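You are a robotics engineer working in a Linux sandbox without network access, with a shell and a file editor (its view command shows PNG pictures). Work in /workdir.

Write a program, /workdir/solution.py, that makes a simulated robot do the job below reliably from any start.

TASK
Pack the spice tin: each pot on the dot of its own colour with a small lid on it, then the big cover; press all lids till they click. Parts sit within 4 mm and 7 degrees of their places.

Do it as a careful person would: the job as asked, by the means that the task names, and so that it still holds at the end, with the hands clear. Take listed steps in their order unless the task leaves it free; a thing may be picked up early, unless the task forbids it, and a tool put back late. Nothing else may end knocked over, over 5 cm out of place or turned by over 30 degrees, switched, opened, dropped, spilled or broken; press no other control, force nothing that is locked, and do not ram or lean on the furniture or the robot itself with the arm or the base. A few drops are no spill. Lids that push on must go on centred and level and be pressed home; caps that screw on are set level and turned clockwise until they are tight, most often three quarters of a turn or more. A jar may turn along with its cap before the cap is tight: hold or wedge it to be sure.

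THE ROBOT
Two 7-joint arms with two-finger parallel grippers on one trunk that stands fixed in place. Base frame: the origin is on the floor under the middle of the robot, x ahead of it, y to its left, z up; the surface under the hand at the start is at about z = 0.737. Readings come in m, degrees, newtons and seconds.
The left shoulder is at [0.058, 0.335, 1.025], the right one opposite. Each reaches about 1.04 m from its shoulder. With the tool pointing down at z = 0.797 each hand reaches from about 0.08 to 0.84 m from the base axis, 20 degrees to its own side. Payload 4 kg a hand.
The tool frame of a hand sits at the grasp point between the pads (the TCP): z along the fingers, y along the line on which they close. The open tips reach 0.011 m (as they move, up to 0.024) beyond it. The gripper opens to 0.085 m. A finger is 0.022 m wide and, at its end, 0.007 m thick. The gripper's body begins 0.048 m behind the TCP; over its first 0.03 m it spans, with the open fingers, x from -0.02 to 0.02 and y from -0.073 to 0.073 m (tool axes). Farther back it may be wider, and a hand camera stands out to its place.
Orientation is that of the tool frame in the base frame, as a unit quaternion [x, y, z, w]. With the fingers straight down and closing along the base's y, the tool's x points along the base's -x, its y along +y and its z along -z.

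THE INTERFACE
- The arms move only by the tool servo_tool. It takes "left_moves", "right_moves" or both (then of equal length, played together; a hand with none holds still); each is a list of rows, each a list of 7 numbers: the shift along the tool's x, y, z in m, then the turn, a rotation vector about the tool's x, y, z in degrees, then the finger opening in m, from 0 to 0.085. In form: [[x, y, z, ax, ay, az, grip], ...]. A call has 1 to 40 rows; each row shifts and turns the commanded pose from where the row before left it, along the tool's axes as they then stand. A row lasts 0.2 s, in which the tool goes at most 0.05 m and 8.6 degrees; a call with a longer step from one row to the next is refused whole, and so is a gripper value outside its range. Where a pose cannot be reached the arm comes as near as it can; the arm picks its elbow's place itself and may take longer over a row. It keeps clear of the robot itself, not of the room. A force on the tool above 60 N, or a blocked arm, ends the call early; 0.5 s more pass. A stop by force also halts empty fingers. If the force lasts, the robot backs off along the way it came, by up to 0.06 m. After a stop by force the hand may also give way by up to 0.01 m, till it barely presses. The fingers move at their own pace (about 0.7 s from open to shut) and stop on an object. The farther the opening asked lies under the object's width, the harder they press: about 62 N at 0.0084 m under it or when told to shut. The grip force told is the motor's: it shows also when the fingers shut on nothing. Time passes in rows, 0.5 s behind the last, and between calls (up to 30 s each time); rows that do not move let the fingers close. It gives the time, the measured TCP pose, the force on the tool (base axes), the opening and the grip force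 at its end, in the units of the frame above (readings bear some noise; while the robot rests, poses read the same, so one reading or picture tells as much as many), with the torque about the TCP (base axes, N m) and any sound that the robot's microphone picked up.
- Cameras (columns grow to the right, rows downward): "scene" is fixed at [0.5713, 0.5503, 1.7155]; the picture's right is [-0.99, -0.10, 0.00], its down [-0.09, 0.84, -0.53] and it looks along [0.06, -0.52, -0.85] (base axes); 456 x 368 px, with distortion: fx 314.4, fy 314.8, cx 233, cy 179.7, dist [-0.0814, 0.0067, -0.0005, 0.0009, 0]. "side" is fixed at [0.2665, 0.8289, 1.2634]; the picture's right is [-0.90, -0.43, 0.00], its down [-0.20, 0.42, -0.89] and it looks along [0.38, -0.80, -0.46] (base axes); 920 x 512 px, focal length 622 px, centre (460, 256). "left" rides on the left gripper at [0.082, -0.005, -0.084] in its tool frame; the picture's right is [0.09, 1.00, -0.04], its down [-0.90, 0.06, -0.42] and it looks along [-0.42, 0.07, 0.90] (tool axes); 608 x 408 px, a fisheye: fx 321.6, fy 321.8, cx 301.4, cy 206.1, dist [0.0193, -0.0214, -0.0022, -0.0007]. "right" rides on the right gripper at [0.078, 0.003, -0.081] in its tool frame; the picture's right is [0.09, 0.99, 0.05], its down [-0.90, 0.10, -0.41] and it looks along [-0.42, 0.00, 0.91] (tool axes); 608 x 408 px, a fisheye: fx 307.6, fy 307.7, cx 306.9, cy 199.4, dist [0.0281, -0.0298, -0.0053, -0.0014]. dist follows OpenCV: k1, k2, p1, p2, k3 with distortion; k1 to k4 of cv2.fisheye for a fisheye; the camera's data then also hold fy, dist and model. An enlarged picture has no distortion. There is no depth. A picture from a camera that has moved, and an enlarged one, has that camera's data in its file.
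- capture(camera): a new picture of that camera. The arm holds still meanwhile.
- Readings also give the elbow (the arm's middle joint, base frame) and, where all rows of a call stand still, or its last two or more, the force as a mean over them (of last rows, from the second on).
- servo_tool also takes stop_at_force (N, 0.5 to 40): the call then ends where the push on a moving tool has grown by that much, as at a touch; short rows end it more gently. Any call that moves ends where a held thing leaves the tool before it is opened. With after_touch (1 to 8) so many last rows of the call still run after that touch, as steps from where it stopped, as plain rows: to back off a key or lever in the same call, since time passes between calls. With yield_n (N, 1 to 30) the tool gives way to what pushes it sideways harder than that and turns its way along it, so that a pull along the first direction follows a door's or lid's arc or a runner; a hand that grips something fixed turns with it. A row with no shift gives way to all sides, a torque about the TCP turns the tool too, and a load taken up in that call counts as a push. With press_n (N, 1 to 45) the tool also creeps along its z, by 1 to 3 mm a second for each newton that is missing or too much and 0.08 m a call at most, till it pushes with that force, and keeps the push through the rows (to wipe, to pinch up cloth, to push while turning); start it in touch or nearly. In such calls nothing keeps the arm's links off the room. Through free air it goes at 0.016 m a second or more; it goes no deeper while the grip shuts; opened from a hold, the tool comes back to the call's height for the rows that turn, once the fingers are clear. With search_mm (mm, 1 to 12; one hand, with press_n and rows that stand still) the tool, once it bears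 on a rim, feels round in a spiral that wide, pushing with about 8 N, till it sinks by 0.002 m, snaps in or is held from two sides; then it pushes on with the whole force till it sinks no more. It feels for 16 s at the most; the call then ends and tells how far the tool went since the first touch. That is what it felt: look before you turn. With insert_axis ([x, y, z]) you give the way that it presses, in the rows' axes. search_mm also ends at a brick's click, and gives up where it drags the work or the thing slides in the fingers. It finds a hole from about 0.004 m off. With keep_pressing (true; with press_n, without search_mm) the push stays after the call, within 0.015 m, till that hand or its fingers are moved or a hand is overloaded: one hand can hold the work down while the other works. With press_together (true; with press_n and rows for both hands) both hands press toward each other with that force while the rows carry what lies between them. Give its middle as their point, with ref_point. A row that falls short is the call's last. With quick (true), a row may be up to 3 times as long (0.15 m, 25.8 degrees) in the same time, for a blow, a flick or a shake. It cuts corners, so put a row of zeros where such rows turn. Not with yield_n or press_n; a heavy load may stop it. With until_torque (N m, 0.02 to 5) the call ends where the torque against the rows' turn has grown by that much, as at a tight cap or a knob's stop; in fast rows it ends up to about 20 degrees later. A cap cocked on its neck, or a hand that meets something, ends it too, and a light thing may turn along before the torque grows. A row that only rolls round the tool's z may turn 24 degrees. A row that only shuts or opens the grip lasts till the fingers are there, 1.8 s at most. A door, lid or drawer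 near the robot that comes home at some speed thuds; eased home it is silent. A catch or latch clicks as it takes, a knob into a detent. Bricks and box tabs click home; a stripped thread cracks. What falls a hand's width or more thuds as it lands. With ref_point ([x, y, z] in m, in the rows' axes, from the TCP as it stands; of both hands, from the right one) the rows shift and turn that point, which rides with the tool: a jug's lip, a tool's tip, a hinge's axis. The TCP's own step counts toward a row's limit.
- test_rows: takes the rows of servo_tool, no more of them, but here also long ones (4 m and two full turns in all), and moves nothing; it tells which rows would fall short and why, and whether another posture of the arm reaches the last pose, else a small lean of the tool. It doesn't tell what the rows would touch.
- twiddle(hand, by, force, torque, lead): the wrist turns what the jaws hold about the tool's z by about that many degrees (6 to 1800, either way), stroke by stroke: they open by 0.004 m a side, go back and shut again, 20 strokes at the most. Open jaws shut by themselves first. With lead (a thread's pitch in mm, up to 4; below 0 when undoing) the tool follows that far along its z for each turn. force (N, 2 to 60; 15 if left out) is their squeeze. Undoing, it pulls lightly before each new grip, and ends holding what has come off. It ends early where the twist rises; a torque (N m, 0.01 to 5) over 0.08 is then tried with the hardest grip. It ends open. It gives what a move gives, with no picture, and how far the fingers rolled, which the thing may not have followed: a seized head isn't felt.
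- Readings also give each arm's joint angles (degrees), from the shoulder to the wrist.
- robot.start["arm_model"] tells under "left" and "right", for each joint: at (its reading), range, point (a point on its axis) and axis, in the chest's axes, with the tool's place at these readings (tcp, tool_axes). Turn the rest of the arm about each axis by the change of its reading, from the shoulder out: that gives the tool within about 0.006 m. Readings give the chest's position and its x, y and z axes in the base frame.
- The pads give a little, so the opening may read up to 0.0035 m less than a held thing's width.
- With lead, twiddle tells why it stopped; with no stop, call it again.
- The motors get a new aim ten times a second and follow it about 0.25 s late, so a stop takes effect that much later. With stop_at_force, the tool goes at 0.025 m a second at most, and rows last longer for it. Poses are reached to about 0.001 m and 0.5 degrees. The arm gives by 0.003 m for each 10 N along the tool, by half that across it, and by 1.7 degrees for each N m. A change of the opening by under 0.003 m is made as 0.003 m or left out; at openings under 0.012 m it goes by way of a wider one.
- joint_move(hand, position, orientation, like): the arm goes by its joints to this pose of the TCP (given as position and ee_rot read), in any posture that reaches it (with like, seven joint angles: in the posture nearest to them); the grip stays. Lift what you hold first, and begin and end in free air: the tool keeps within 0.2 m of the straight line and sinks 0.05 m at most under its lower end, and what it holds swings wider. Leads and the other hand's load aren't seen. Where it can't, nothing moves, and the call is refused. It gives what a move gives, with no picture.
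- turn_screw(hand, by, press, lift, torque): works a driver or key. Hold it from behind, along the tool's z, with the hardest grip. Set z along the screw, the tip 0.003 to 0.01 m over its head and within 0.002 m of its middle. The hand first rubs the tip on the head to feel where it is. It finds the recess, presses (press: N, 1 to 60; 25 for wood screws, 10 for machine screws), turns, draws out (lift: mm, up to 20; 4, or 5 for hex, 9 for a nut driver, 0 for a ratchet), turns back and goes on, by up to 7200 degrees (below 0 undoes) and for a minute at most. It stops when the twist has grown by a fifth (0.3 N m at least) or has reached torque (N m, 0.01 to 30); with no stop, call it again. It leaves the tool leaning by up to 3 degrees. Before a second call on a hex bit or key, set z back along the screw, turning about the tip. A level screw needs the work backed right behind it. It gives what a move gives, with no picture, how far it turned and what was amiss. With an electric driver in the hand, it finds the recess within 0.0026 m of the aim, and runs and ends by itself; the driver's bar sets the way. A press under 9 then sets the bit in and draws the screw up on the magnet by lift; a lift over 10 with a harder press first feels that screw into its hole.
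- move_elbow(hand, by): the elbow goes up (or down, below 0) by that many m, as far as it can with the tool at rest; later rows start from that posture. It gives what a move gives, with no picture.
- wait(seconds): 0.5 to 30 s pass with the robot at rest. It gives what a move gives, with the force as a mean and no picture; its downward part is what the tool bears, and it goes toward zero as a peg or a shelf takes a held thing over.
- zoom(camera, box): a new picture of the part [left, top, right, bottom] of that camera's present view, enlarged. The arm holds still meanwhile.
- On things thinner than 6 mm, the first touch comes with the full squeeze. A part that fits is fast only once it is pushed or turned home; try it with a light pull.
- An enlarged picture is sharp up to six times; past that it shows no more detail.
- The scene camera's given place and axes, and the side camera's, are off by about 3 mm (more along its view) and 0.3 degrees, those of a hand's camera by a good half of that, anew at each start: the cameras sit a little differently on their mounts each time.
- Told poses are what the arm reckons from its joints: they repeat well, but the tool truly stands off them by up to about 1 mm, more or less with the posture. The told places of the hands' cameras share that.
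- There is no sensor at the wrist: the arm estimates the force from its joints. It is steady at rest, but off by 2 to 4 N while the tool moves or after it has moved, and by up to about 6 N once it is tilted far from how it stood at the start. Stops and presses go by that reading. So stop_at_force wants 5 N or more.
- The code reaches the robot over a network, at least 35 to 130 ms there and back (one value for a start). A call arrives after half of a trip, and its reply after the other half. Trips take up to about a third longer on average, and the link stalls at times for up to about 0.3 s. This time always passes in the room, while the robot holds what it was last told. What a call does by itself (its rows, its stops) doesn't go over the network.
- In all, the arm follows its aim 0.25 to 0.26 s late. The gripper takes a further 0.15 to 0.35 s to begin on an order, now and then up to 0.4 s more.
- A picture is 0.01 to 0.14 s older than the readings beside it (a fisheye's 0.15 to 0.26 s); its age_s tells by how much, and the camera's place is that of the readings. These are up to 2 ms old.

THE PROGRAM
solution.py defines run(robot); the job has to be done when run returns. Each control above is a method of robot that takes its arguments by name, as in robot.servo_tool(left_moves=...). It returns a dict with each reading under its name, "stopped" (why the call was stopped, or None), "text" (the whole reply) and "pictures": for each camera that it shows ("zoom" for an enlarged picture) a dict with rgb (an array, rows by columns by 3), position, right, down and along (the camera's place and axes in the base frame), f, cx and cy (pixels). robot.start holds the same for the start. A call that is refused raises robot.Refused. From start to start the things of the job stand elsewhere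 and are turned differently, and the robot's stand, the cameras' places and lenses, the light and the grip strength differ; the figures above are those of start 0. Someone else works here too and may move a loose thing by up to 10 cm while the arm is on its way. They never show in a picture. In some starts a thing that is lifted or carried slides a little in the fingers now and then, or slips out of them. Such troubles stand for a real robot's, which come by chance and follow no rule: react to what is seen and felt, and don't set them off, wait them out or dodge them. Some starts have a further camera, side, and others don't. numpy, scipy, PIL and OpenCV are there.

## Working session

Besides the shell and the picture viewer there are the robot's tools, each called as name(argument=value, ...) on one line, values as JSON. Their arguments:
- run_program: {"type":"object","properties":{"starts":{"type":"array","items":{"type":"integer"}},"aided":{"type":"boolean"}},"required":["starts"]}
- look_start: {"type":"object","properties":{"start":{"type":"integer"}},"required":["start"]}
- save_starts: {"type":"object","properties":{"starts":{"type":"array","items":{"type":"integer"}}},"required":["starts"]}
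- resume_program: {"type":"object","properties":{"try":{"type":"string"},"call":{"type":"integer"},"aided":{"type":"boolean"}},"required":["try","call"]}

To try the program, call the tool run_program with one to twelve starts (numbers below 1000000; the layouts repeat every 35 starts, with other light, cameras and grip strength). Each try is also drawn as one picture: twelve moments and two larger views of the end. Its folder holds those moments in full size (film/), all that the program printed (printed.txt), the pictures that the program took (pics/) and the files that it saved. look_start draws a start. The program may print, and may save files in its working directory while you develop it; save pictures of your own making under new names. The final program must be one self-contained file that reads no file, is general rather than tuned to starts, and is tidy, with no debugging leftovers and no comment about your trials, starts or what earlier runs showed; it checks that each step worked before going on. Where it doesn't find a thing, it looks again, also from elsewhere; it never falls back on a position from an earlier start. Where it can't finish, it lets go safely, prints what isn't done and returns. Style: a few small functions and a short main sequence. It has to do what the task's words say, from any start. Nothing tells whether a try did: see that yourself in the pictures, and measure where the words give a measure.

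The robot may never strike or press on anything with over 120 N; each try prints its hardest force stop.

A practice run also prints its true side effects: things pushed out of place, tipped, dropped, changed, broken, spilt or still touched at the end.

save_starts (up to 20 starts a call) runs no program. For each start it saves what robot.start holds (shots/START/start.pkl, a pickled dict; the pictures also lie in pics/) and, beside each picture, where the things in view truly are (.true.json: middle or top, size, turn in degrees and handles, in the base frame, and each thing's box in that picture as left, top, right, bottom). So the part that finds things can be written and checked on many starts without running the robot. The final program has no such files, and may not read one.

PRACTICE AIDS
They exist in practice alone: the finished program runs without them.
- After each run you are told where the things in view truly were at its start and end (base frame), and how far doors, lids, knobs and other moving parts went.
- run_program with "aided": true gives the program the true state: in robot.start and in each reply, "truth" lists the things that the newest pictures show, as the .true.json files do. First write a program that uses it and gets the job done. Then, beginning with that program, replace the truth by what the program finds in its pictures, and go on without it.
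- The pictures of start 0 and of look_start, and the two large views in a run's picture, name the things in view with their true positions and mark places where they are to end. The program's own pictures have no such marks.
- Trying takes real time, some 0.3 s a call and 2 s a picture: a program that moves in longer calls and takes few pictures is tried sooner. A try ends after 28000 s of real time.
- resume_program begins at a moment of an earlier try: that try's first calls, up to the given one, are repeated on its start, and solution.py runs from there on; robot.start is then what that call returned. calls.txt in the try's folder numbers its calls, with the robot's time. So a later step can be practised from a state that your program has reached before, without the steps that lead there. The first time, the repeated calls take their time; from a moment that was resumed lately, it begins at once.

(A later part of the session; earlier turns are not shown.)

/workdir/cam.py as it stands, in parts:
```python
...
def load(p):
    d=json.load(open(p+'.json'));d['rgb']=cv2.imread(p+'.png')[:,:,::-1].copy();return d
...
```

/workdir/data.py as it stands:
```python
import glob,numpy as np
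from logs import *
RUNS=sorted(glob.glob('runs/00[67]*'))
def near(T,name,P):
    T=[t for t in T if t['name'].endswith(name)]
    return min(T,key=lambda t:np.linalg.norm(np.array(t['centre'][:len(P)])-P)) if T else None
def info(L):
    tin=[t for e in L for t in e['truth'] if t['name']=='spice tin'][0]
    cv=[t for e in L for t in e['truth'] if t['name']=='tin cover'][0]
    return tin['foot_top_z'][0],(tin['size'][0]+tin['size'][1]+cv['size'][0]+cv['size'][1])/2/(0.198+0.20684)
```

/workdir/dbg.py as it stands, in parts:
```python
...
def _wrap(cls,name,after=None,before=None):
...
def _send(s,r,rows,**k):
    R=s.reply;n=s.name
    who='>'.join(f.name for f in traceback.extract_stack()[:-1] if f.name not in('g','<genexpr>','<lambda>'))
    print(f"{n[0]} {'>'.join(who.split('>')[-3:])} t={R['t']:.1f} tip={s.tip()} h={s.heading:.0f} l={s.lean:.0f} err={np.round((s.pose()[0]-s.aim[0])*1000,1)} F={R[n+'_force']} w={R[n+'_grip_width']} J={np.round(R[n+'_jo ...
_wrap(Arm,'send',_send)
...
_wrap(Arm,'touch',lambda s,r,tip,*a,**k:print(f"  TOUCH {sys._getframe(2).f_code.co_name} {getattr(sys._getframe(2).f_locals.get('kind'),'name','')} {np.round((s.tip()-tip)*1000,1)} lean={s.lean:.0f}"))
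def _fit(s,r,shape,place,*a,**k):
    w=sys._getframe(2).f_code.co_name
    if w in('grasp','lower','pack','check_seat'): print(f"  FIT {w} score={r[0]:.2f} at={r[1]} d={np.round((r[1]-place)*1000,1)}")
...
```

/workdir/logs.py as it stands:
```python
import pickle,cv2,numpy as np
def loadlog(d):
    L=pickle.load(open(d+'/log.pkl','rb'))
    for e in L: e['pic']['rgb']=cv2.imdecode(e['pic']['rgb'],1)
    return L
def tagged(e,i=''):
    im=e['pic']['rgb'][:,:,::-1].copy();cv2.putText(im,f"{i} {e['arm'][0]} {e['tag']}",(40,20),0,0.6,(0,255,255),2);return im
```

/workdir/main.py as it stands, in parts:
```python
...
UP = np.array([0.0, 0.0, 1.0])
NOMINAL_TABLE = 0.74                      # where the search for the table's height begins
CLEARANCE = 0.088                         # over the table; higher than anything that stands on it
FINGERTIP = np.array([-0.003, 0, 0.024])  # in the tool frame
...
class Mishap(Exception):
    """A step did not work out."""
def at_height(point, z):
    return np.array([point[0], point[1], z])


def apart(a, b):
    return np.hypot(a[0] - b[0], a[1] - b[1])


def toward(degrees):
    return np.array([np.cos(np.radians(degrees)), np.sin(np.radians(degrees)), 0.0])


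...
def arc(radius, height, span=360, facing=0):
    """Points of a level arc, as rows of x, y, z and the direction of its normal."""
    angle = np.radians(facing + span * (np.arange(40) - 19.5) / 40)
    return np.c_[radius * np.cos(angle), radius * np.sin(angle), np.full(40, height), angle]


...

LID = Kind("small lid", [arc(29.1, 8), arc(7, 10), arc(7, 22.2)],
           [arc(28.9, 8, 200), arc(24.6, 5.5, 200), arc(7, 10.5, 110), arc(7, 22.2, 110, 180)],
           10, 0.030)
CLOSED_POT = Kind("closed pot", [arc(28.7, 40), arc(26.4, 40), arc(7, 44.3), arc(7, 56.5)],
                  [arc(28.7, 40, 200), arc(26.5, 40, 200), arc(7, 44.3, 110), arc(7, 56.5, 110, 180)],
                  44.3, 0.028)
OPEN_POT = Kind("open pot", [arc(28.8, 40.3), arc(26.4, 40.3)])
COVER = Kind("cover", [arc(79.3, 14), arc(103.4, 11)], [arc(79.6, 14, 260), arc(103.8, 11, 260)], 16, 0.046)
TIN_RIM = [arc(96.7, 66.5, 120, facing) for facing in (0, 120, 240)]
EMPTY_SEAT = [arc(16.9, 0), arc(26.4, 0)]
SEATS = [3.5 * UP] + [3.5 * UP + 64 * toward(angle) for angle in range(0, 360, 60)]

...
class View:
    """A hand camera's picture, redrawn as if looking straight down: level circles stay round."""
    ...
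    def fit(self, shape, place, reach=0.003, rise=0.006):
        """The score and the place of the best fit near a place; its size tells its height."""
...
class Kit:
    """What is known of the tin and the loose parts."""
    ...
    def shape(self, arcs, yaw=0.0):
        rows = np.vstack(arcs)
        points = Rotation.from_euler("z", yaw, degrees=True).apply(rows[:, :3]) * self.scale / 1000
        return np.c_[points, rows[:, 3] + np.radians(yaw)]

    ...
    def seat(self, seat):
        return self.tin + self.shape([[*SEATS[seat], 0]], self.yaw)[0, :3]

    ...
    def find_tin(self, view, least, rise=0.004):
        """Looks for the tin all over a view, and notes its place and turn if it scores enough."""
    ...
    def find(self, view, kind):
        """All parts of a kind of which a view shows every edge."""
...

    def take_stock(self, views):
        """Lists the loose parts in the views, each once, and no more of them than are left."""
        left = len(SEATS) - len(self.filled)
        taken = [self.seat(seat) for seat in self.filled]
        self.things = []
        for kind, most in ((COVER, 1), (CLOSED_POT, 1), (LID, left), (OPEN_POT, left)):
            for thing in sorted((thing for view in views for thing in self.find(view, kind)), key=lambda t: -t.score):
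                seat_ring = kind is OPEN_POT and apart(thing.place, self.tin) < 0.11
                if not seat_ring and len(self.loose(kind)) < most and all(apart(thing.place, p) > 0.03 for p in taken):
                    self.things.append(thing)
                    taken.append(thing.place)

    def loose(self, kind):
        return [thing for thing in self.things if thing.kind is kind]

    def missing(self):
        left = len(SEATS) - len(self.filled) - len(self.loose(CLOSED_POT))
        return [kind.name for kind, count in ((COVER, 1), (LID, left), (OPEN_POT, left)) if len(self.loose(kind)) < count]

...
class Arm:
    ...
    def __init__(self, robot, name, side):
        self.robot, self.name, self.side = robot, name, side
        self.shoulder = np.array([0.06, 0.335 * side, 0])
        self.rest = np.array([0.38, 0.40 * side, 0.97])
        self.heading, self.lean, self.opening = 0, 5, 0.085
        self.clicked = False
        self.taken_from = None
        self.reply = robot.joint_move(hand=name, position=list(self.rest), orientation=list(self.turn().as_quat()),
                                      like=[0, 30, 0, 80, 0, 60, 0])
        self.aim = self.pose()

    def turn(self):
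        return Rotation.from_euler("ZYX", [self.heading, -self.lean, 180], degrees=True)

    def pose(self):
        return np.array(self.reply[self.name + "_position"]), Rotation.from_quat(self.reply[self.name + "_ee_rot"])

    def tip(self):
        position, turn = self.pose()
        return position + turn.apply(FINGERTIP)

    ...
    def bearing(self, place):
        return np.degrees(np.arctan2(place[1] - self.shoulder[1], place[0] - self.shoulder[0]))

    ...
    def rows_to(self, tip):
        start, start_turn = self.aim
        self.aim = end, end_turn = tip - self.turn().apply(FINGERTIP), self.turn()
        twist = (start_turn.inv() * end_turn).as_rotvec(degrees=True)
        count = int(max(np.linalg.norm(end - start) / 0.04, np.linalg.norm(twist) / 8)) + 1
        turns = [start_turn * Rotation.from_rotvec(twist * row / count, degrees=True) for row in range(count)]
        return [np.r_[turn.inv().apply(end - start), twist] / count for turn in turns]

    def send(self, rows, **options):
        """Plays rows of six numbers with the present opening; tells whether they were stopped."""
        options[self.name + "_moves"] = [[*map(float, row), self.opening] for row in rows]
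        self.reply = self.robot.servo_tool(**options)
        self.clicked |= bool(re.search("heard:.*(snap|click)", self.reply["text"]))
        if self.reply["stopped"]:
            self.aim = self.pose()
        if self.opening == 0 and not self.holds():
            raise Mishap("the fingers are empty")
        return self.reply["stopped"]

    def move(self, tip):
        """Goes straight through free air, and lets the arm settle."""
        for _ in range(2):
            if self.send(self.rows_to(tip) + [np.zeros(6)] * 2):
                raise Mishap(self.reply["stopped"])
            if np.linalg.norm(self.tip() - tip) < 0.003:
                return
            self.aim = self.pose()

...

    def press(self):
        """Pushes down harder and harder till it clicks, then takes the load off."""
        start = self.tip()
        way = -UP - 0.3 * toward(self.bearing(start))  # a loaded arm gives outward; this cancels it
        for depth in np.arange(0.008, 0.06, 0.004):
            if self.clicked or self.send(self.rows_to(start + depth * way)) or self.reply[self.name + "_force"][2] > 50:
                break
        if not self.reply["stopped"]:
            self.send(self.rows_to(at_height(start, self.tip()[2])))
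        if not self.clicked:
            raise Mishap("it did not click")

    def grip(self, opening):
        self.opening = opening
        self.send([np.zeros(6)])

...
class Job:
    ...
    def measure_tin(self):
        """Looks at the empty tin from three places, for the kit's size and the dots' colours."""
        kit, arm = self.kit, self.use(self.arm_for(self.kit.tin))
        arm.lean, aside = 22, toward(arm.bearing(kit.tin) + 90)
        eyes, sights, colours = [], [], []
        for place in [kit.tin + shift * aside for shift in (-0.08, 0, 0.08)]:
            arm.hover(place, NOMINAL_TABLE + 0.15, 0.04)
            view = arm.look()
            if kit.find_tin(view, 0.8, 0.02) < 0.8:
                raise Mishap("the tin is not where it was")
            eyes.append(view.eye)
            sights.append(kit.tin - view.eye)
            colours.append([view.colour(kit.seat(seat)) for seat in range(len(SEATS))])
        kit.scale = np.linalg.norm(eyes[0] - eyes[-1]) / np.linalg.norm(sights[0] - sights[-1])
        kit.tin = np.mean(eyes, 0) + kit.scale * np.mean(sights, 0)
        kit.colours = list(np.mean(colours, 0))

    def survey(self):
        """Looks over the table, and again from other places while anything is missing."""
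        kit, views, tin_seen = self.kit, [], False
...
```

```bash
cd /workdir && python3 - <<'E'
import re,glob,numpy as np
E=[]
for f in glob.glob('runs/010*/printed.txt'):
    for l in open(f):
        m=re.match(r'[lr] (\S*move) .*err=\[(.*?)\]',l)
        if m: E.append([float(x) for x in m.group(2).split()])
E=np.array(E);print(len(E),E.mean(0),E.std(0),np.percentile(np.linalg.norm(E,axis=1),[50,90,99,100]))
E
sed -n 1,80p runs/010_start72/printed.txt | cut -c1-190
```

```text
510 [ 0.10686275 -0.01215686  0.08470588] [0.72461752 0.644075   0.79970669] [1.0148772  1.88706104 2.83261048 3.78153408]
l sweep>hover>move t=16.4 tip=[0.4504 0.3601 0.9601] h=4 l=5 err=[0.4 0.  0.1] F=[-0.1, -0.3, 0.5] w=0.0853 J=[-26  14 -26 105   8  58  -7] []
l sweep>hover>move t=18.8 tip=[0.6805 0.3813 0.9603] h=4 l=25 err=[0.6 1.3 0.3] F=[-1.2, 1.6, 0.2] w=0.0853 J=[-19  30 -22  86  17  42 -12] []
l sweep>hover>move t=21.4 tip=[0.6811 0.1216 0.9604] h=-19 l=25 err=[1.1 1.6 0.4] F=[-0.2, 1.8, -0.3] w=0.0853 J=[  3  35 -26  79  23  46 -16] []
l sweep>hover>move t=23.8 tip=[0.4513 0.1211 0.9603] h=-29 l=5 err=[1.2 1.2 0.3] F=[0.8, 0.9, -2.0] w=0.0853 J=[  4  22 -33  96  14  61 -12] []
l park>hover>move t=26.5 tip=[0.38   0.4005 0.9699] h=11 l=5 err=[ 0.   0.5 -0.1] F=[-0.8, 0.1, -1.0] w=0.0853 J=[-26   4 -14 114   1  58   0] []
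r sweep>hover>move t=28.1 tip=[ 0.4501 -0.3596  0.9604] h=-4 l=5 err=[0.1 0.4 0.4] F=[-2.2, 1.7, 1.3] w=0.0853 J=[-26  14 -26 105   7  58  -6] []
r sweep>hover>move t=30.5 tip=[ 0.6806 -0.3805  0.9604] h=-4 l=25 err=[ 0.6 -0.5  0.4] F=[-1.1, 1.3, 0.9] w=0.0853 J=[-19  30 -22  86  18  42 -13] []
r sweep>hover>move t=33.1 tip=[ 0.6802 -0.12    0.9598] h=19 l=25 err=[ 0.2  0.  -0.2] F=[-1.7, 1.1, 2.0] w=0.0853 J=[  3  35 -26  79  23  46 -16] []
r sweep>hover>move t=35.4 tip=[ 0.4505 -0.1196  0.9606] h=29 l=5 err=[0.5 0.4 0.6] F=[-1.3, 0.8, 0.7] w=0.0853 J=[  4  22 -33  96  14  61 -12] []
  TIN 0.14976402093076524 [0.6  0.   0.74] yaw=0.0 s=1.0000
  TIN 0.16205107246326095 [0.6  0.   0.74] yaw=0.0 s=1.0000
  TIN 1.4450958543798307 [ 0.7149 -0.0257  0.7508] yaw=20.0 s=1.0000
r measure_tin>hover>move t=41.8 tip=[ 0.7118 -0.1111  0.8903] h=19 l=22 err=[ 0.7 -0.1  0.3] F=[-0.9, 0.9, 0.3] w=0.0853 J=[  6  45 -24  73  24  45 -16] []
  TIN 1.4429190032624055 [ 0.7129 -0.0243  0.7469] yaw=20.0 s=1.0000
r measure_tin>hover>move t=44.2 tip=[ 0.6797 -0.0426  0.8902] h=25 l=22 err=[1.  0.1 0.2] F=[-0.3, 0.8, 0.3] w=0.0853 J=[ 12  44 -24  74  25  44 -17] []
  TIN 1.49200144613585 [ 0.7122 -0.0238  0.7472] yaw=20.0 s=1.0000
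r measure_tin>hover>move t=46.5 tip=[0.6479 0.0258 0.8902] h=32 l=22 err=[1.3 0.1 0.2] F=[-1.2, 1.6, 1.3] w=0.0853 J=[ 18  45 -25  73  26  45 -17] []
  TIN 1.283191877885796 [ 0.712  -0.0246  0.7459] yaw=20.0 s=1.0000
  STOCK cover [ 0.7914 -0.3425  0.7502] 1.35 [-0.0437  0.0134  0.5371]
  STOCK small lid [0.7153 0.3846 0.7518] 1.66 [-0.077   0.0318  0.6137]
  STOCK small lid [0.464  0.1839 0.7497] 1.40 [-0.0067  0.1166  0.5961]
  STOCK small lid [ 0.6981 -0.2063  0.7529] 1.30 [-0.0885  0.0277  0.5779]
  STOCK small lid [ 0.6264 -0.2067  0.7503] 1.28 [-0.0967  0.0387  0.5997]
  STOCK small lid [ 0.8035 -0.1726  0.7533] 1.19 [-0.1309  0.0158  0.6018]
  STOCK small lid [ 0.6343 -0.4128  0.7515] 1.14 [-0.0973  0.012   0.5983]
  STOCK small lid [ 0.6422 -0.295   0.7487] 1.09 [-0.2136  0.0196  0.6309]
  STOCK open pot [0.5435 0.2849 0.755 ] 1.50 [-0.3375  0.5995  0.6596]
  STOCK open pot [0.5959 0.1371 0.7533] 1.48 [0.0308 0.0805 0.518 ]
  STOCK open pot [0.6231 0.376  0.7538] 1.41 [0.4672 0.3548 0.709 ]
  STOCK open pot [0.7426 0.3135 0.7536] 1.40 [0.6886 0.0957 0.6768]
  STOCK open pot [0.6754 0.1681 0.7547] 1.38 [0.2383 0.6653 0.6587]
  STOCK open pot [0.7657 0.2111 0.7574] 1.29 [-0.038   0.0933  0.7174]
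  STOCK open pot [0.6538 0.2752 0.7517] 1.23 [0.3008 0.2506 0.6237]
  SCALE 1.0008275866583534 [ 0.7124 -0.0242  0.7465] 
 [[ 0.1797  0.4937  0.6843]
 [-0.0154  0.0016  0.5564]
 [-0.0388  0.0329  0.6892]
 [ 0.1788  0.129   0.5918]
 [ 0.3776  0.221   0.6672]
 [ 0.5063  0.0699  0.6425]
 [-0.2777  0.4238  0.6359]]
r run>_run>move t=51.4 tip=[ 0.6856 -0.0372  1.0206] h=25 l=25 err=[ 0.4 -0.2  0.6] F=[-0.8, 1.3, 1.2] w=0.0853 J=[ 11  38 -29  62  22  59 -12] []
r run>_run>move t=53.1 tip=[ 0.6857 -0.037   0.9201] h=25 l=25 err=[0.4 0.  0.1] F=[-0.2, 0.0, 0.2] w=0.0853 J=[ 12  42 -25  74  25  44 -16] []
r run>_run>move t=54.9 tip=[ 0.686  -0.0373  0.8355] h=25 l=25 err=[ 0.7 -0.3  0.5] F=[0.0, 0.8, 0.2] w=0.0853 J=[ 13  47 -22  80  30  32 -21] []
r run>_run>move t=56.6 tip=[ 0.7287 -0.1277  0.89  ] h=25 l=25 err=[ 0.4 -0.4 -0. ] F=[-2.0, 2.1, 0.8] w=0.0853 J=[  0  46 -29  74  25  41  -6] []
r run>_run>move t=58.8 tip=[0.643  0.0532 0.8903] h=25 l=25 err=[0.7 0.  0.3] F=[-2.4, 3.3, 3.0] w=0.0853 J=[ 24  44 -21  75  29  42 -29] []
r run>_run>move t=60.7 tip=[ 0.6047 -0.0753  0.9399] h=25 l=25 err=[ 0.7  0.4 -0.1] F=[-0.4, 1.7, 0.2] w=0.0853 J=[  7  30 -27  92  23  37 -18] []
r run>_run>move t=62.7 tip=[ 0.6856 -0.0379  1.0196] h=25 l=25 err=[ 0.3 -0.8 -0.4] F=[-1.5, 0.7, 2.5] w=0.0853 J=[ 11  38 -27  63  22  58 -12] []
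r park>hover>move t=66.3 tip=[ 0.3793 -0.3992  0.9699] h=-11 l=5 err=[-0.8  0.8 -0.1] F=[-0.7, 0.6, 2.5] w=0.0853 J=[-28   3 -16 114   1  58   0] []
l grasp>hover>move t=68.6 tip=[0.4372 0.1947 0.8449] h=-21 l=8 err=[1.3 0.4 0.4] F=[-0.6, 1.2, -0.6] w=0.0305 J=[  0  24 -25 118  18  34 -17] []
l grasp>hover>move t=70.3 tip=[0.4654 0.1842 0.8451] h=-20 l=8 err=[1.4 0.1 0.6] F=[-1.8, 2.4, -1.1] w=0.0305 J=[  1  27 -24 112  19  36 -17] []
l put_lid_on>grasp>move t=71.7 tip=[0.4654 0.1849 0.7929] h=-20 l=8 err=[1.4 0.8 1.2] F=[-1.3, 0.8, -0.4] w=0.0305 J=[  5  33 -20 115  23  27 -21] []
  FIT grasp score=1.17 at=[0.4642 0.1844 0.7478] d=[ 0.2  0.1 -1.9]
l put_lid_on>grasp>touch t=74.3 tip=[0.4657 0.1843 0.7562] h=-20 l=8 err=[0. 0. 0.] F=[-1.2, 0.8, 1.5] w=0.0305 J=[  8  37 -15 117  25  21 -23] ['stopped in row 2 (left hand): the force on t
  TOUCH grasp small lid [ 1.5 -0.1 -1.6] lean=8
l put_lid_on>grasp>move t=75.5 tip=[0.4655 0.1846 0.7583] h=-20 l=8 err=[-0.1  0.2  0.1] F=[-1.9, 0.5, -0.2] w=0.0305 J=[  9  37 -15 116  25  22 -23] []
l put_lid_on>grasp>grip t=76.9 tip=[0.4654 0.1846 0.7583] h=-20 l=8 err=[-0.2  0.2  0.1] F=[-2.0, 0.5, -0.1] w=0.014 J=[  9  37 -15 116  25  22 -23] []
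l lower>rise>move t=78.5 tip=[0.4653 0.1844 0.8444] h=-20 l=8 err=[-0.1 -0.3 -0.1] F=[-0.7, 0.6, -1.2] w=0.014 J=[  3  27 -23 112  18  37 -17] []
l lower>hover>move t=80.6 tip=[0.6971 0.2229 0.8446] h=-10 l=8 err=[ 0.2 -0.3  0.1] F=[-1.7, 0.9, 0.3] w=0.014 J=[  1  50 -19  65  17  59 -10] []
  FIT lower score=1.44 at=[0.6961 0.2226 0.8341] d=[-1.  -0.4 -0.5]
l put_lid_on>lower>move t=82.3 tip=[0.7682 0.2075 0.8451] h=-10 l=8 err=[0.3 0.4 0.6] F=[-1.7, 2.6, -0.7] w=0.014 J=[  5  62 -18  38  17  73  -6] []
l put_lid_on>lower>touch t=85.1 tip=[0.768  0.2075 0.7987] h=-10 l=8 err=[0. 0. 0.] F=[-3.7, 0.7, 0.2] w=0.014 J=[  4  64 -17  42  17  68  -6] ['stopped in row 2 (left hand): the force on th
  TOUCH lower small lid [0.  0.4 1.5] lean=8
l >run>_run t=85.8 tip=[0.7685 0.2071 0.7974] h=-10 l=8 err=[ 2.7 -0.7  6.7] F=[-3.0, 2.5, 6.4] w=0.014 J=[  4  64 -17  43  17  66  -7] ['heard: snap']
l >run>_run t=86.6 tip=[0.7683 0.2072 0.7975] h=-10 l=8 err=[ 3.7 -0.8 10.8] F=[-2.7, 1.4, 10.5] w=0.014 J=[  4  64 -17  44  17  66  -7] []
l >run>_run t=87.4 tip=[0.7683 0.2071 0.7975] h=-10 l=8 err=[ 4.8 -1.1 14.8] F=[-2.5, 1.5, 13.9] w=0.014 J=[  4  64 -17  44  17  66  -7] []
l >run>_run t=88.2 tip=[0.7683 0.2071 0.7973] h=-10 l=8 err=[ 5.8 -1.4 18.6] F=[-3.6, 2.0, 18.9] w=0.014 J=[  4  63 -17  45  17  65  -7] []
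l >run>_run t=89.0 tip=[0.7683 0.2071 0.7973] h=-10 l=8 err=[ 6.9 -1.6 22.6] F=[-4.1, 1.5, 23.2] w=0.014 J=[  4  63 -17  45  17  64  -7] []
l >run>_run t=89.7 tip=[0.768  0.207  0.7971] h=-10 l=8 err=[ 7.6 -1.8 26.4] F=[-1.6, 1.1, 26.7] w=0.014 J=[  4  63 -17  46  17  64  -8] []
l >run>_run t=90.5 tip=[0.768  0.207  0.7971] h=-10 l=8 err=[ 8.7 -2.  30.4] F=[-2.2, 1.5, 30.8] w=0.014 J=[  4  63 -17  47  17  63  -8] []
l >run>_run t=91.3 tip=[0.7679 0.2069 0.7971] h=-10 l=8 err=[ 9.8 -2.3 34.4] F=[-3.5, 1.8, 34.6] w=0.014 J=[  4  62 -17  47  17  63  -8] []
l >run>_run t=92.6 tip=[0.7684 0.2071 0.7973] h=-10 l=8 err=[0. 0. 0.] F=[-3.4, 0.4, 0.3] w=0.014 J=[  4  62 -17  47  17  62  -8] ['stops so far: 1', 'stopped in row 1 (left hand): the arm w
l _run>let_go>grip t=93.8 tip=[0.7686 0.2073 0.7961] h=-10 l=8 err=[ 0.2  0.2 -1.2] F=[-2.2, 1.5, -0.3] w=0.0292 J=[  4  62 -17  47  17  62  -8] ['stops so far: 1']
l let_go>rise>move t=95.3 tip=[0.7694 0.2073 0.8782] h=-10 l=8 err=[ 0.7  0.1 -0.6] F=[-1.2, 2.2, -1.3] w=0.0297 J=[  5  61 -17  35  15  78  -5] ['stops so far: 1']
l grasp>hover>move t=97.5 tip=[0.6855 0.3825 0.8429] h=4 l=8 err=[ 0.   0.2 -1.6] F=[-2.3, 1.6, -0.4] w=0.0292 J=[-13  48 -16  70  14  56  -9] ['stops so far: 1']
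l grasp>hover>move t=98.9 tip=[0.7153 0.3829 0.8429] h=4 l=8 err=[-0.2  0.1 -1.6] F=[-1.4, 1.0, -2.4] w=0.0292 J=[-12  52 -16  61  14  61  -8] ['stops so far: 1']
l put_lid_on>grasp>move t=100.3 tip=[0.7152 0.3832 0.794 ] h=4 l=8 err=[-0.3  0.4 -1.1] F=[-2.3, 1.6, -1.7] w=0.0292 J=[-11  55 -15  64  15  55  -8] ['stops so far: 1']
  FIT grasp score=1.14 at=[0.7154 0.3835 0.7517] d=[ 0.   0.7 -1.4]
l put_lid_on>grasp>touch t=102.8 tip=[0.7163 0.3834 0.7604] h=4 l=8 err=[0. 0. 0.] F=[-2.9, 2.2, 0.4] w=0.0292 J=[-11  57 -14  66  15  51  -9] ['stops so far: 1', 'stopped in row 2 (left han
  TOUCH grasp small lid [ 0.8 -0.1 -1.3] lean=8
```

```bash
cd /workdir && export OMP_NUM_THREADS=1 OPENBLAS_NUM_THREADS=1 && cat > ev5.py <<'E'
from main import *
from data import *
np.set_printoptions(precision=4,suppress=True,linewidth=200)
for d in sorted(glob.glob('runs/010*')):
    L=loadlog(d);Z,s=info(L)
    E=[];S=[];T=[]
    for e in L[8:11]+[e for e in L if e['tag']=='scale']:
        t=[t for t in e['truth'] if t['name']=='spice tin'][0]
        k=Kit();k.tin=at_height(t['centre'],Z);v=View(e['pic']);sc=k.find_tin(v,.5,.02)
        E.append(v.eye);S.append(k.tin-v.eye);T.append(at_height(t['centre'],Z))
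    E,S,T=map(np.array,(E,S,T))
    def est(idx):
        e=E[idx]-E[idx].mean(0);q=S[idx]-S[idx].mean(0);sc=-np.sum(e*q)/np.sum(q*q)
        return round(100*(sc/s-1),2),np.round(((E[idx]+sc*S[idx])-T[idx]).mean(0)*1000,1)
    print(d,round(s,4),'moved',np.round(np.ptp(T,axis=0),3),'per-view',np.round(100*(np.linalg.norm(T-E,axis=1)/np.linalg.norm(S,axis=1)/s-1),2))
    print('    cur',est([0,1,2]),'vert',est([3,4,5]),'lat',est([6,7]),'mix',est([3,5,6,7]))
E
python3 ev5.py
```

```text
runs/010_start20 1.0597 moved [0. 0. 0.] per-view [-0.74  0.05 -0.24 -0.93 -0.27 -0.5  -1.08 -0.41 -0.62 -0.81]
    cur (np.float64(-1.09), array([1.3, 2.3, 2.4])) vert (np.float64(-1.52), array([1.2, 2.4, 3. ])) lat (np.float64(-1.42), array([1. , 2.5, 2.2])) mix (np.float64(-1.45), array([1.1, 2.4, 2.3]))
runs/010_start38 0.9461 moved [0. 0. 0.] per-view [-0.54 -0.17  0.35 -1.75 -1.9  -2.18 -2.24 -1.95 -1.91 -1.78]
    cur (np.float64(-1.48), array([-0.5,  3. ,  4.2])) vert (np.float64(-1.2), array([-1. , -1.6, -2.3])) lat (np.float64(-1.83), array([-1. , -1.3, -0.9])) mix (np.float64(-1.49), array([-1. , -1.4, -1.6]))
runs/010_start61 0.9288 moved [0. 0. 0.] per-view [ 0.27  0.5   0.33 -0.33  0.2   0.68  0.05  0.37 -0.04 -0.08]
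    cur (np.float64(-0.99), array([3. , 0.7, 4.1])) vert (np.float64(-1.59), array([2.9, 0.6, 5.4])) lat (np.float64(-0.77), array([2.6, 0.7, 3.1])) mix (np.float64(-1.19), array([2.8, 0.7, 4.1]))
runs/010_start72 1.0152 moved [0.091 0.012 0.   ] per-view [-1.38 -0.94 -1.33 -1.2  -1.09  2.36 -1.63 -1.57 -1.16 -1.3 ]
    cur (np.float64(-1.54), array([-0.6,  2.8,  0.9])) vert (np.float64(-15.13), array([11.6,  4.6, 43.7])) lat (np.float64(-1.92), array([0.1, 1.6, 1. ])) mix (np.float64(-13.98), array([14.3,  4.4, 37.5]))
runs/010_start79 0.9535 moved [0. 0. 0.] per-view [-1.55 -1.79 -1.99 -1.41 -1.3  -1.16 -1.91 -1.82 -1.82 -1.49]
    cur (np.float64(-1.26), array([ 0.3, -1.5, -1.4])) vert (np.float64(-1.71), array([ 0.7, -1.2,  1.2])) lat (np.float64(-1.37), array([ 0.5, -1.6, -1.5])) mix (np.float64(-1.37), array([ 0.6, -1.4, -0.7]))
runs/010_start91 1.0399 moved [0. 0. 0.] per-view [ 0.02  0.42  0.13 -0.16  0.28  0.55 -0.52 -0.14  0.16 -0.26]
    cur (np.float64(-1.79), array([-1.3,  0.8,  5.8])) vert (np.float64(-1.02), array([-1.5,  0.9,  3.6])) lat (np.float64(-1.99), array([-1.7,  0.9,  5.2])) mix (np.float64(-1.43), array([-1.6,  0.8,  4.2]))
```

```bash
cd /workdir && export OMP_NUM_THREADS=1 OPENBLAS_NUM_THREADS=1 && cat > ev6.py <<'E'
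from main import *
from data import *
np.set_printoptions(precision=2,suppress=True,linewidth=200)
def tri(views,shape,P):
    A=np.zeros((3,3));b=np.zeros(3);S=[];E=[]
    for v in views:
        sc,p=v.fit(shape,P,0.003,0.006);d=p-v.eye;S.append(d);E.append(v.eye);d=d/np.linalg.norm(d);M=np.eye(3)-np.outer(d,d);A+=M;b+=M@v.eye
    X=np.linalg.solve(A,b)
    return X,np.mean([np.linalg.norm(X-e)/np.linalg.norm(q) for e,q in zip(E,S)])
for d in sorted(glob.glob('runs/010*')):
    if '72' in d: continue
    L=loadlog(d);Z,s=info(L)
    ee=[e for e in L if e['tag']=='scale'];V=[View(e['pic']) for e in ee]
    t=[t for t in ee[0]['truth'] if t['name']=='spice tin'][0]
    k=Kit();k.scale=s*.99;k.tin=at_height(t['centre'],Z);k.find_tin(V[1],.5,.02);
    seats=[k.seat(i) for i in range(7)];k.scale=s
    R,g=tri(V,k.shape(TIN_RIM)-[0,0,.0665*s,0],k.tin+.0665*s*UP)
    print(d,'rim r',96.7*g,'z over table',(R[2]-Z)*1000/s)
    for nm,sh,r in(('dot',EMPTY_SEAT[:1],16.9),('ring',EMPTY_SEAT[1:],26.4)):
        X,G=zip(*[tri(V,k.shape(sh),p) for p in seats]);X=np.array(X)
        print('  ',nm,'spacing',np.mean([apart(x,X[1:].mean(0)) for x in X[1:]])*1000/s,'r',r*np.mean(G),'below rim',(R[2]-X[:,2])*1000/s,'centre off',(X.mean(0)-R)[:2]*1000)
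E
python3 ev6.py
```

```text
runs/010_start20 rim r 96.37205736833997 z over table 68.1552230419668
   dot spacing 63.02057833445031 r 16.818182766763513 below rim [63.09 62.99 63.35 63.49 62.97 62.84 62.79] centre off [0.2  0.11]
   ring spacing 63.199506050111076 r 25.930155904024204 below rim [60.73 63.03 62.99 61.57 62.68 64.79 62.5 ] centre off [ 0.26 -0.06]
runs/010_start38 rim r 95.7640884096705 z over table 64.9836557482408
   dot spacing 62.722789142791115 r 16.723528558211466 below rim [63.07 62.8  63.49 62.65 62.81 62.34 62.43] centre off [ 0.28 -0.1 ]
   ring spacing 62.882635425396444 r 25.802952481069337 below rim [62.31 62.19 62.66 62.78 63.67 62.07 62.27] centre off [ 0.32 -0.15]
runs/010_start61 rim r 96.38682228634964 z over table 69.81248071525154
   dot spacing 63.237101879764595 r 16.67248578448343 below rim [62.53 62.7  63.   62.81 63.31 62.63 62.52] centre off [0.17 0.5 ]
   ring spacing 63.36683571553082 r 26.026214897595793 below rim [63.11 61.18 61.52 63.32 62.84 64.07 61.91] centre off [0.12 0.4 ]
runs/010_start79 rim r 96.457458921008 z over table 64.51985576727778
   dot spacing 63.05738889935003 r 16.869240367176243 below rim [62.71 62.86 63.25 62.91 62.41 62.49 62.63] centre off [0.62 0.08]
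   ring spacing 63.26683297174564 r 25.88324277812878 below rim [60.23 65.33 61.91 60.35 61.47 61.83 61.81] centre off [0.72 0.12]
runs/010_start91 rim r 95.68744043756914 z over table 71.35727435410573
   dot spacing 62.782158724563914 r 16.717207625553424 below rim [63.1  63.28 63.   63.21 63.37 62.95 63.08] centre off [0.19 0.37]
   ring spacing 62.88245846948782 r 25.696922413209464 below rim [60.45 60.3  63.29 62.12 62.27 62.   61.97] centre off [0.19 0.28]
```

```bash
cd /workdir && export OMP_NUM_THREADS=1 OPENBLAS_NUM_THREADS=1 && python3 - <<'E'
s=open('main.py').read()
s=s.replace("arc(96.7, 66.5, 120","arc(96.1, 66.5, 120").replace("[arc(16.9, 0), arc(26.4, 0)]","[arc(16.8, 0), arc(25.9, 0)]").replace("+ 64 * toward","+ 63.1 * toward")
open('main.py','w').write(s)
E
python3 ev5.py | sed 's/np.float64//g;s/array//g' &
cat > ev7.py <<'E'
from main import *
from data import *
np.set_printoptions(precision=2,suppress=True,linewidth=200)
R={}
for d in sorted(glob.glob('runs/010*')):
    L=loadlog(d);Z,s=info(L);k=Kit();k.scale=s
    for e in L[:8]+[e for e in L if e['tag']=='resurvey'][:8]:
        v=View(e['pic'])
        for t in e['truth']:
            n=t['name'];z=t['foot_top_z'][0];P=at_height(t['centre'],z)
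            if apart(P,v.eye)>.2: continue
            if n=='spice tin':
                k.tin=P
                if k.find_tin(v,.7,.008)>.7: R.setdefault('tin',[]).append(np.linalg.norm(P-v.eye)/np.linalg.norm(k.tin-v.eye))
                continue
            if n=='tin cover': kind=COVER
            elif n.endswith('lid'):
                if z>Z+.02: continue
                kind=LID
            elif n.endswith('pot'):
                l=near(e['truth'],'lid',P[:2]);kind=CLOSED_POT if l and apart(l['centre'],P)<.01 else OPEN_POT
            else: continue
            sc,p=v.fit(k.shape(kind.arcs),P,.004,.012)
            if sc>.8: R.setdefault(kind.name,[]).append(np.linalg.norm(P+UP*k.shape(kind.arcs)[0,2]-v.eye)/np.linalg.norm(p+UP*k.shape(kind.arcs)[0,2]-v.eye))
for n,r in R.items(): print(n,len(r),100*(np.median(r)-1),100*np.std(r))
E
python3 ev7.py; wait
```

```text
open pot 104 -0.683574907261808 1.1351222343941503
small lid 109 -0.741445746071645 1.2872225656569551
tin 23 0.47442721262132004 0.5436276706467861
cover 16 -0.7746974312506261 0.7365265796792497
closed pot 35 0.7972422762037468 0.7906829486411594
runs/010_start20 1.0597 moved [0. 0. 0.] per-view [0.44 0.99 0.71 0.23 1.01 1.08 0.19 0.88 0.43 0.38]
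    cur ((-0.03), ([1.3, 2.3, 2.3])) vert ((-0.87), ([1.1, 2.4, 5. ])) lat ((-0.18), ([1.1, 2.5, 2.3])) mix ((-0.47), ([1.1, 2.4, 3.2]))
runs/010_start38 0.9461 moved [0. 0. 0.] per-view [ 0.65  1.12  1.45 -0.78 -0.83 -0.73 -0.87 -0.74 -0.74 -0.84]
    cur ((-0.37), ([-0.5,  2.9,  4.4])) vert ((-0.82), ([-1.1, -1.6,  0.1])) lat ((-0.58), ([-1. , -1.4, -0.7])) mix ((-0.67), ([-1. , -1.4, -0.4]))
runs/010_start61 0.9288 moved [0. 0. 0.] per-view [1.33 1.64 1.37 0.7  1.29 2.26 1.06 1.54 1.05 0.79]
    cur ((0.07), ([3. , 0.6, 4.1])) vert ((-1.18), ([2.9, 0.7, 7.8])) lat ((0.3), ([2.6, 0.8, 3.2])) mix ((-0.39), ([2.8, 0.7, 5.2]))
runs/010_start72 1.0152 moved [0.091 0.012 0.   ] per-view [-0.28  0.39  0.26 -0.12  0.09  3.95 -0.33  0.04 -0.14 -0.26]
    cur ((-0.3), ([-0.6,  2.8,  1.2])) vert ((-14.41), ([11.7,  4.6, 44.7])) lat ((-0.64), ([0.2, 1.7, 1.5])) mix ((-13.06), ([14.5,  4.5, 38.2]))
runs/010_start79 0.9535 moved [0. 0. 0.] per-view [-0.33 -0.22 -0.67 -0.27  0.07 -0.36 -0.62 -0.67 -0.67 -0.38]
    cur ((-0.14), ([ 0.3, -1.4, -0.7])) vert ((-0.21), ([ 0.7, -1.3,  0.1])) lat ((-0.19), ([ 0.5, -1.7, -1.4])) mix ((-0.08), ([ 0.6, -1.5, -1.1]))
runs/010_start91 1.0399 moved [0. 0. 0.] per-view [1.1  1.66 1.51 0.88 1.51 2.22 0.65 1.54 1.33 0.89]
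    cur ((-0.68), ([-1.3,  0.8,  6. ])) vert ((-0.68), ([-1.4,  1. ,  6.4])) lat ((-0.7), ([-1.8,  1. ,  5.6])) mix ((-0.62), ([-1.5,  0.9,  5.7]))
```

```bash
cd /workdir && export OMP_NUM_THREADS=1 OPENBLAS_NUM_THREADS=1 && python3 - <<'E'
s=open('main.py').read()
s=s.replace("[arc(29.1, 8), arc(7, 10), arc(7, 22.2)]","[arc(28.8, 8), arc(7, 10), arc(7, 22.2)]")
s=s.replace("[arc(28.9, 8, 200), arc(24.6, 5.5, 200)","[arc(28.7, 8, 200), arc(24.4, 5.5, 200)")
s=s.replace("[arc(28.8, 40.3), arc(26.4, 40.3)]","[arc(28.5, 40.3), arc(26.15, 40.3)]")
s=s.replace("[arc(79.3, 14), arc(103.4, 11)], [arc(79.6, 14, 260), arc(103.8, 11, 260)]","[arc(78.6, 14), arc(102.5, 11)], [arc(79, 14, 260), arc(103, 11, 260)]")
open('main.py','w').write(s)
E
cat > ev8.py <<'E'
from main import *
from data import *
import sys,pickle
out={}
for d in sorted(glob.glob('runs/010*'))[int(sys.argv[1])::2]:
    L=loadlog(d);Z,s=info(L);k=Kit();k.scale=s*.9975;k.tin[2]=Z+.002
    ee=[e for e in L if e['tag']=='resurvey']
    T={}
    for e in ee:
        for t in e['truth']: T[(t['name'],round(t['centre'][0],2),round(t['centre'][1],2))]=t
    F=[]
    for i,e in enumerate(ee):
        v=View(e['pic'])
        F+=[(i,t.kind.name,t.place,t.score,v.eye) for kind in(COVER,CLOSED_POT,LID,OPEN_POT) for t in k.find(v,kind)]
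    out[d]=(Z,s,list(T.values()),F)
pickle.dump(out,open(f'ev8_{sys.argv[1]}.pkl','wb'))
E
time (python3 ev8.py 0 & python3 ev8.py 1; wait)
cat > ev8b.py <<'E'
import pickle,numpy as np
from main import apart
from data import near
np.set_printoptions(precision=3,suppress=True,linewidth=200)
D={**pickle.load(open('ev8_0.pkl','rb')),**pickle.load(open('ev8_1.pkl','rb'))}
for d,(Z,s,T,F) in D.items():
    obj=[]
    for t in T:
        n=t['name'];P=np.array(t['centre'])
        if n=='tin cover': obj.append(('cover',P))
        elif n.endswith('lid') and t['foot_top_z'][0]<Z+.02: obj.append(('small lid',P))
        elif n.endswith('pot'):
            l=near(T,'lid',P[:2]);obj.append(('closed pot' if apart(l['centre'],P)<.01 else 'open pot',P))
    for sw in range(3):
        f=[x for x in F if x[0]//8==sw]
        sup=[sum(o[3] for o in f if o[1]==x[1] and apart(o[2],x[2])<.007) for x in f]
        row=[]
        for n,P in obj:
            good=max([u for x,u in zip(f,sup) if x[1]==n and apart(x[2],P)<.01]+[0])
            bad=max([(u,x[1][0]+x[1][1]) for x,u in zip(f,sup) if x[1]!=n and apart(x[2],P)<.045]+[(0,'')])
            if n=='closed pot' or bad[0]>.5*good or good<1.5: row.append(f"{n[:2]}:{good:.1f}/{bad[0]:.1f}{bad[1]}")
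        other=[f"{x[1][:2]}{u:.1f}" for x,u in zip(f,sup) if all(apart(x[2],P)>.045 for n,P in obj)]
        print(d[-7:],sw,' '.join(row),'| stray',other)
E
python3 ev8b.py
```

```text
start20 0 cl:5.0/5.8op cl:2.3/2.6op cl:3.5/3.3op | stray ['op1.8', 'op0.9', 'op0.9', 'op0.9', 'op0.9', 'op0.9', 'op1.0', 'op0.9', 'op1.8', 'op0.9', 'op0.9', 'op0.9']
start20 1 cl:3.7/4.6op cl:2.6/2.8op cl:2.2/1.9op sm:1.1/0.0 sm:1.2/0.0 | stray ['op0.9', 'op1.0', 'op0.9', 'op1.0', 'op0.9', 'op0.7', 'op0.9', 'op0.9', 'op0.9', 'op0.9', 'op0.7']
start20 2 cl:1.2/3.4op cl:3.5/2.5op cl:3.7/3.6op sm:1.3/0.0 | stray ['op1.0', 'op1.0', 'op1.0', 'op0.9', 'op0.9', 'op0.9', 'op0.9', 'op0.9', 'op0.9', 'op0.9', 'op0.9', 'op0.8', 'op0.9']
start61 0 cl:4.8/5.1op cl:4.9/4.0op cl:3.5/2.6op sm:2.5/1.3cl sm:1.1/1.0op | stray ['op0.9', 'op0.9', 'op0.8', 'op0.8', 'op0.9', 'op0.9', 'op0.8', 'op0.8', 'op0.7', 'op0.8', 'op0.8', 'op0.7']
start61 1 cl:4.8/2.3op cl:4.1/3.5op cl:2.2/1.2op sm:1.2/1.1op | stray ['op0.7', 'op0.9', 'op0.8', 'op0.8', 'op0.9', 'op0.9', 'op0.8', 'op0.9']
start61 2 cl:4.6/3.6op cl:5.9/7.0op cl:4.7/3.7op sm:2.4/1.2op co:1.0/0.0 | stray ['op0.8', 'op0.7', 'op1.9', 'op0.9', 'op0.9', 'op0.8', 'op0.8', 'op0.9', 'op1.0', 'op1.9', 'op0.9', 'op0.7', 'op0.7']
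start79 0 cl:3.9/2.9op cl:5.0/4.0op cl:3.7/3.6op | stray ['op0.8', 'op0.8', 'op0.9', 'op0.8', 'op0.9', 'op0.8', 'op0.8', 'op0.9', 'op1.0', 'op0.8', 'op0.8', 'op0.9', 'op0.8']
start79 1 cl:1.2/1.1sm cl:5.2/5.1op cl:2.5/2.3op | stray ['op0.7', 'op0.8', 'op0.9', 'op0.9', 'op0.8', 'op0.9', 'op0.8', 'op0.9', 'op0.9', 'op0.9', 'op0.9']
start79 2 cl:4.6/3.4op cl:4.9/4.0op cl:4.9/4.6op sm:1.3/0.0 | stray ['op0.9', 'op0.9', 'op0.9', 'op0.9', 'op0.8', 'op0.8', 'op0.7', 'op1.6', 'op0.9', 'op0.9', 'op0.9', 'op0.8', 'op0.8', 'op0.9', 'op1.6', 'op0.8']
start38 0 cl:5.0/5.1op cl:3.4/2.1op cl:1.1/1.3op | stray ['op0.8', 'op0.9', 'op0.9', 'op0.8', 'op1.0', 'op0.8', 'op0.8', 'op0.8', 'op0.7', 'op0.8', 'op1.0', 'op0.9', 'op0.9', 'op0.8']
start38 1 cl:4.6/3.6op cl:1.1/1.7op cl:1.3/1.4op sm:1.4/1.3cl sm:1.2/1.0cl | stray ['op0.9', 'op0.9', 'op0.9', 'op0.9', 'op0.9', 'op0.8', 'op0.9', 'op0.8', 'op0.8', 'op0.7']
start38 2 cl:5.9/6.0op cl:3.5/3.4op cl:2.3/2.3op | stray ['op0.9', 'op0.9', 'op0.8', 'op0.7', 'op0.9', 'op1.7', 'op0.8', 'op0.9', 'op0.8', 'op0.8', 'op0.8', 'op1.7', 'op0.9', 'op0.9', 'op0.9']
start72 0 cl:3.8/4.2op cl:2.3/3.4op cl:2.4/1.4op sm:1.1/0.0 | stray ['op0.8', 'op0.9', 'op0.9', 'op0.9', 'op0.9', 'op0.9', 'op0.8', 'op0.7', 'op0.8', 'op0.7', 'op0.9', 'op0.9', 'op0.9', 'op0.8', 'op0.9']
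start72 1 cl:3.7/3.8op cl:2.2/2.2op cl:3.3/3.4op sm:1.2/0.9op sm:1.1/0.0 | stray ['op0.7', 'op1.0', 'op0.9', 'op0.9', 'op0.9', 'op0.8', 'op0.9']
start72 2 cl:3.3/4.2op cl:4.4/4.6op cl:2.5/2.4op sm:1.1/0.0 | stray ['op0.9', 'op0.9', 'op0.9', 'op0.8', 'op0.8', 'op0.9', 'op1.9', 'op1.8', 'op1.6', 'op0.8', 'op1.6', 'op1.0', 'op0.9', 'op0.9', 'op0.8', 'op0.9', 'op0.9', 'op0.8', 'op0.8', 'op1.9', 'op0.9', 'op1.6', 'op1.8', 'op1.6', 'op0.8']
start91 0 cl:3.4/2.3op cl:4.5/4.2op cl:3.7/5.9op sm:1.1/0.0 | stray ['op0.7', 'op1.0', 'op0.9', 'op0.9', 'op0.9', 'op0.9', 'op0.9', 'op0.8', 'op0.8', 'op0.9', 'op0.8', 'op0.9', 'op0.9', 'op0.9', 'op0.9']
start91 1 cl:1.1/1.0sm cl:3.7/3.7op cl:2.3/4.5op op:1.5/0.0 sm:2.6/1.4cl sm:1.3/0.9op | stray ['op0.9', 'op0.8', 'op0.8', 'op0.8', 'op0.9', 'op0.8', 'op0.9', 'op0.9', 'op0.9', 'op0.8', 'op1.0', 'op0.9', 'op0.7']
start91 2 cl:4.6/3.6op cl:4.4/3.4op cl:2.3/3.6op | stray ['op1.8', 'op0.9', 'op0.8', 'op0.8', 'op0.9', 'op1.7', 'op0.9', 'op1.8', 'op0.9', 'op1.8', 'op0.8', 'op0.8', 'op1.7', 'op1.8', 'op0.9', 'op0.8']
real	0m35.605s
user	1m8.925s
sys	0m1.011s
```

```bash
cd /workdir && python3 - <<'E'
s=open('main.py').read()
def rep(a,b):
    global s
    assert s.count(a)==1,a
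    s=s.replace(a,b)
i=s.index("    def take_stock");j=s.index("    def loose(")
s=s[:i]+'''    def take_stock(self, views):
        """Lists the loose parts, each as the kind on which the views agree best."""
        found = [thing for view in views for kind in KINDS for thing in self.find(view, kind)
                 if kind is not OPEN_POT or apart(thing.place, self.tin) > 0.11]  # seats look like open pots

        def doubt(thing):
            alike = [other for other in found if other.kind is thing.kind and apart(other.place, thing.place) < 0.007]
            return thing.kind is OPEN_POT, -sum(other.score for other in alike)

        self.things, taken = [], [self.seat(seat) for seat in self.filled]
        for thing in sorted(found, key=doubt):
            if all(apart(thing.place, place) > 0.04 for place in taken):
                self.things.append(thing)
                taken.append(thing.place)
        if len(self.loose(OPEN_POT)) >= len(SEATS) - len(self.filled):
            self.things = [thing._replace(kind=LID) if thing.kind is CLOSED_POT else thing for thing in self.things]

'''+s[j:]
rep("TIN_RIM = [","KINDS = LID, CLOSED_POT, OPEN_POT, COVER\nTIN_RIM = [")
rep("""                                      like=[0, 30, 0, 80, 0, 60, 0])
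        self.aim = self.pose()
""","""                                      like=[0, 30, 0, 80, 0, 60, 0])
""")
rep("""        start, start_turn = self.aim
        self.aim = end, end_turn = tip - self.turn().apply(FINGERTIP), self.turn()
        twist = (start_turn.inv() * end_turn).as_rotvec(degrees=True)""","""        start, start_turn = self.pose()
        end = tip - self.turn().apply(FINGERTIP)
        twist = (start_turn.inv() * self.turn()).as_rotvec(degrees=True)""")
rep("""        if self.reply["stopped"]:
            self.aim = self.pose()
""","")
rep("""                return
            self.aim = self.pose()
""","""                return
""")
i=s.index("    def press(self)");j=s.index("    def grip(")
s=s[:i]+'''    def press(self):
        """Pushes down harder and harder till it clicks, then takes the load off."""
        way = -UP - 0.34 * toward(self.bearing(self.tip()))  # a loaded arm gives outward; this cancels it
        axis = list(self.turn().inv().apply(way / np.linalg.norm(way)))
        for force in (12, 22, 33, 45, 45):
            if self.clicked or self.send([STILL] * 4, press_n=force, insert_axis=axis):
                break
        if not self.reply["stopped"]:
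            self.send([STILL] * 8, press_n=2, insert_axis=axis)
        if not self.clicked:
            raise Mishap("it did not click")

'''+s[j:]
s=s.replace("[np.zeros(6)]","[STILL]")
rep("NOMINAL_TABLE = 0.74 ","STILL = np.zeros(6)\nNOMINAL_TABLE = 0.74 ")
rep("""        kit.scale = np.linalg.norm(eyes[0] - eyes[-1]) / np.linalg.norm(sights[0] - sights[-1])
        kit.tin = np.mean(eyes, 0) + kit.scale * np.mean(sights, 0)
        kit.colours = list(np.mean(colours, 0))
""","""        scale = np.linalg.norm(eyes[0] - eyes[-1]) / np.linalg.norm(sights[0] - sights[-1])
        places = eyes + scale * np.array(sights)
        if np.ptp(places, axis=0).max() > 0.005:
            raise Mishap("the tin moved while it was measured")
        kit.scale, kit.tin, kit.colours = scale, places.mean(0), list(np.mean(colours, 0))
""")
open('main.py','w').write(s)
s=open('dbg.py').read()
s=s.replace(" err={np.round((s.pose()[0]-s.aim[0])*1000,1)}"," {k.get('press_n','')}")
s=s.replace("def _fit(","_wrap(Arm,'move',lambda s,r,tip,*a,**k:print(f\"  MOVEERR {np.round((s.tip()-tip)*1000,1)}\"))\ndef _fit(")
open('dbg.py','w').write(s)
E
cat main.py dbg.py > solution.py; python3 -c "import solution"
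```

```text
(no output)
```

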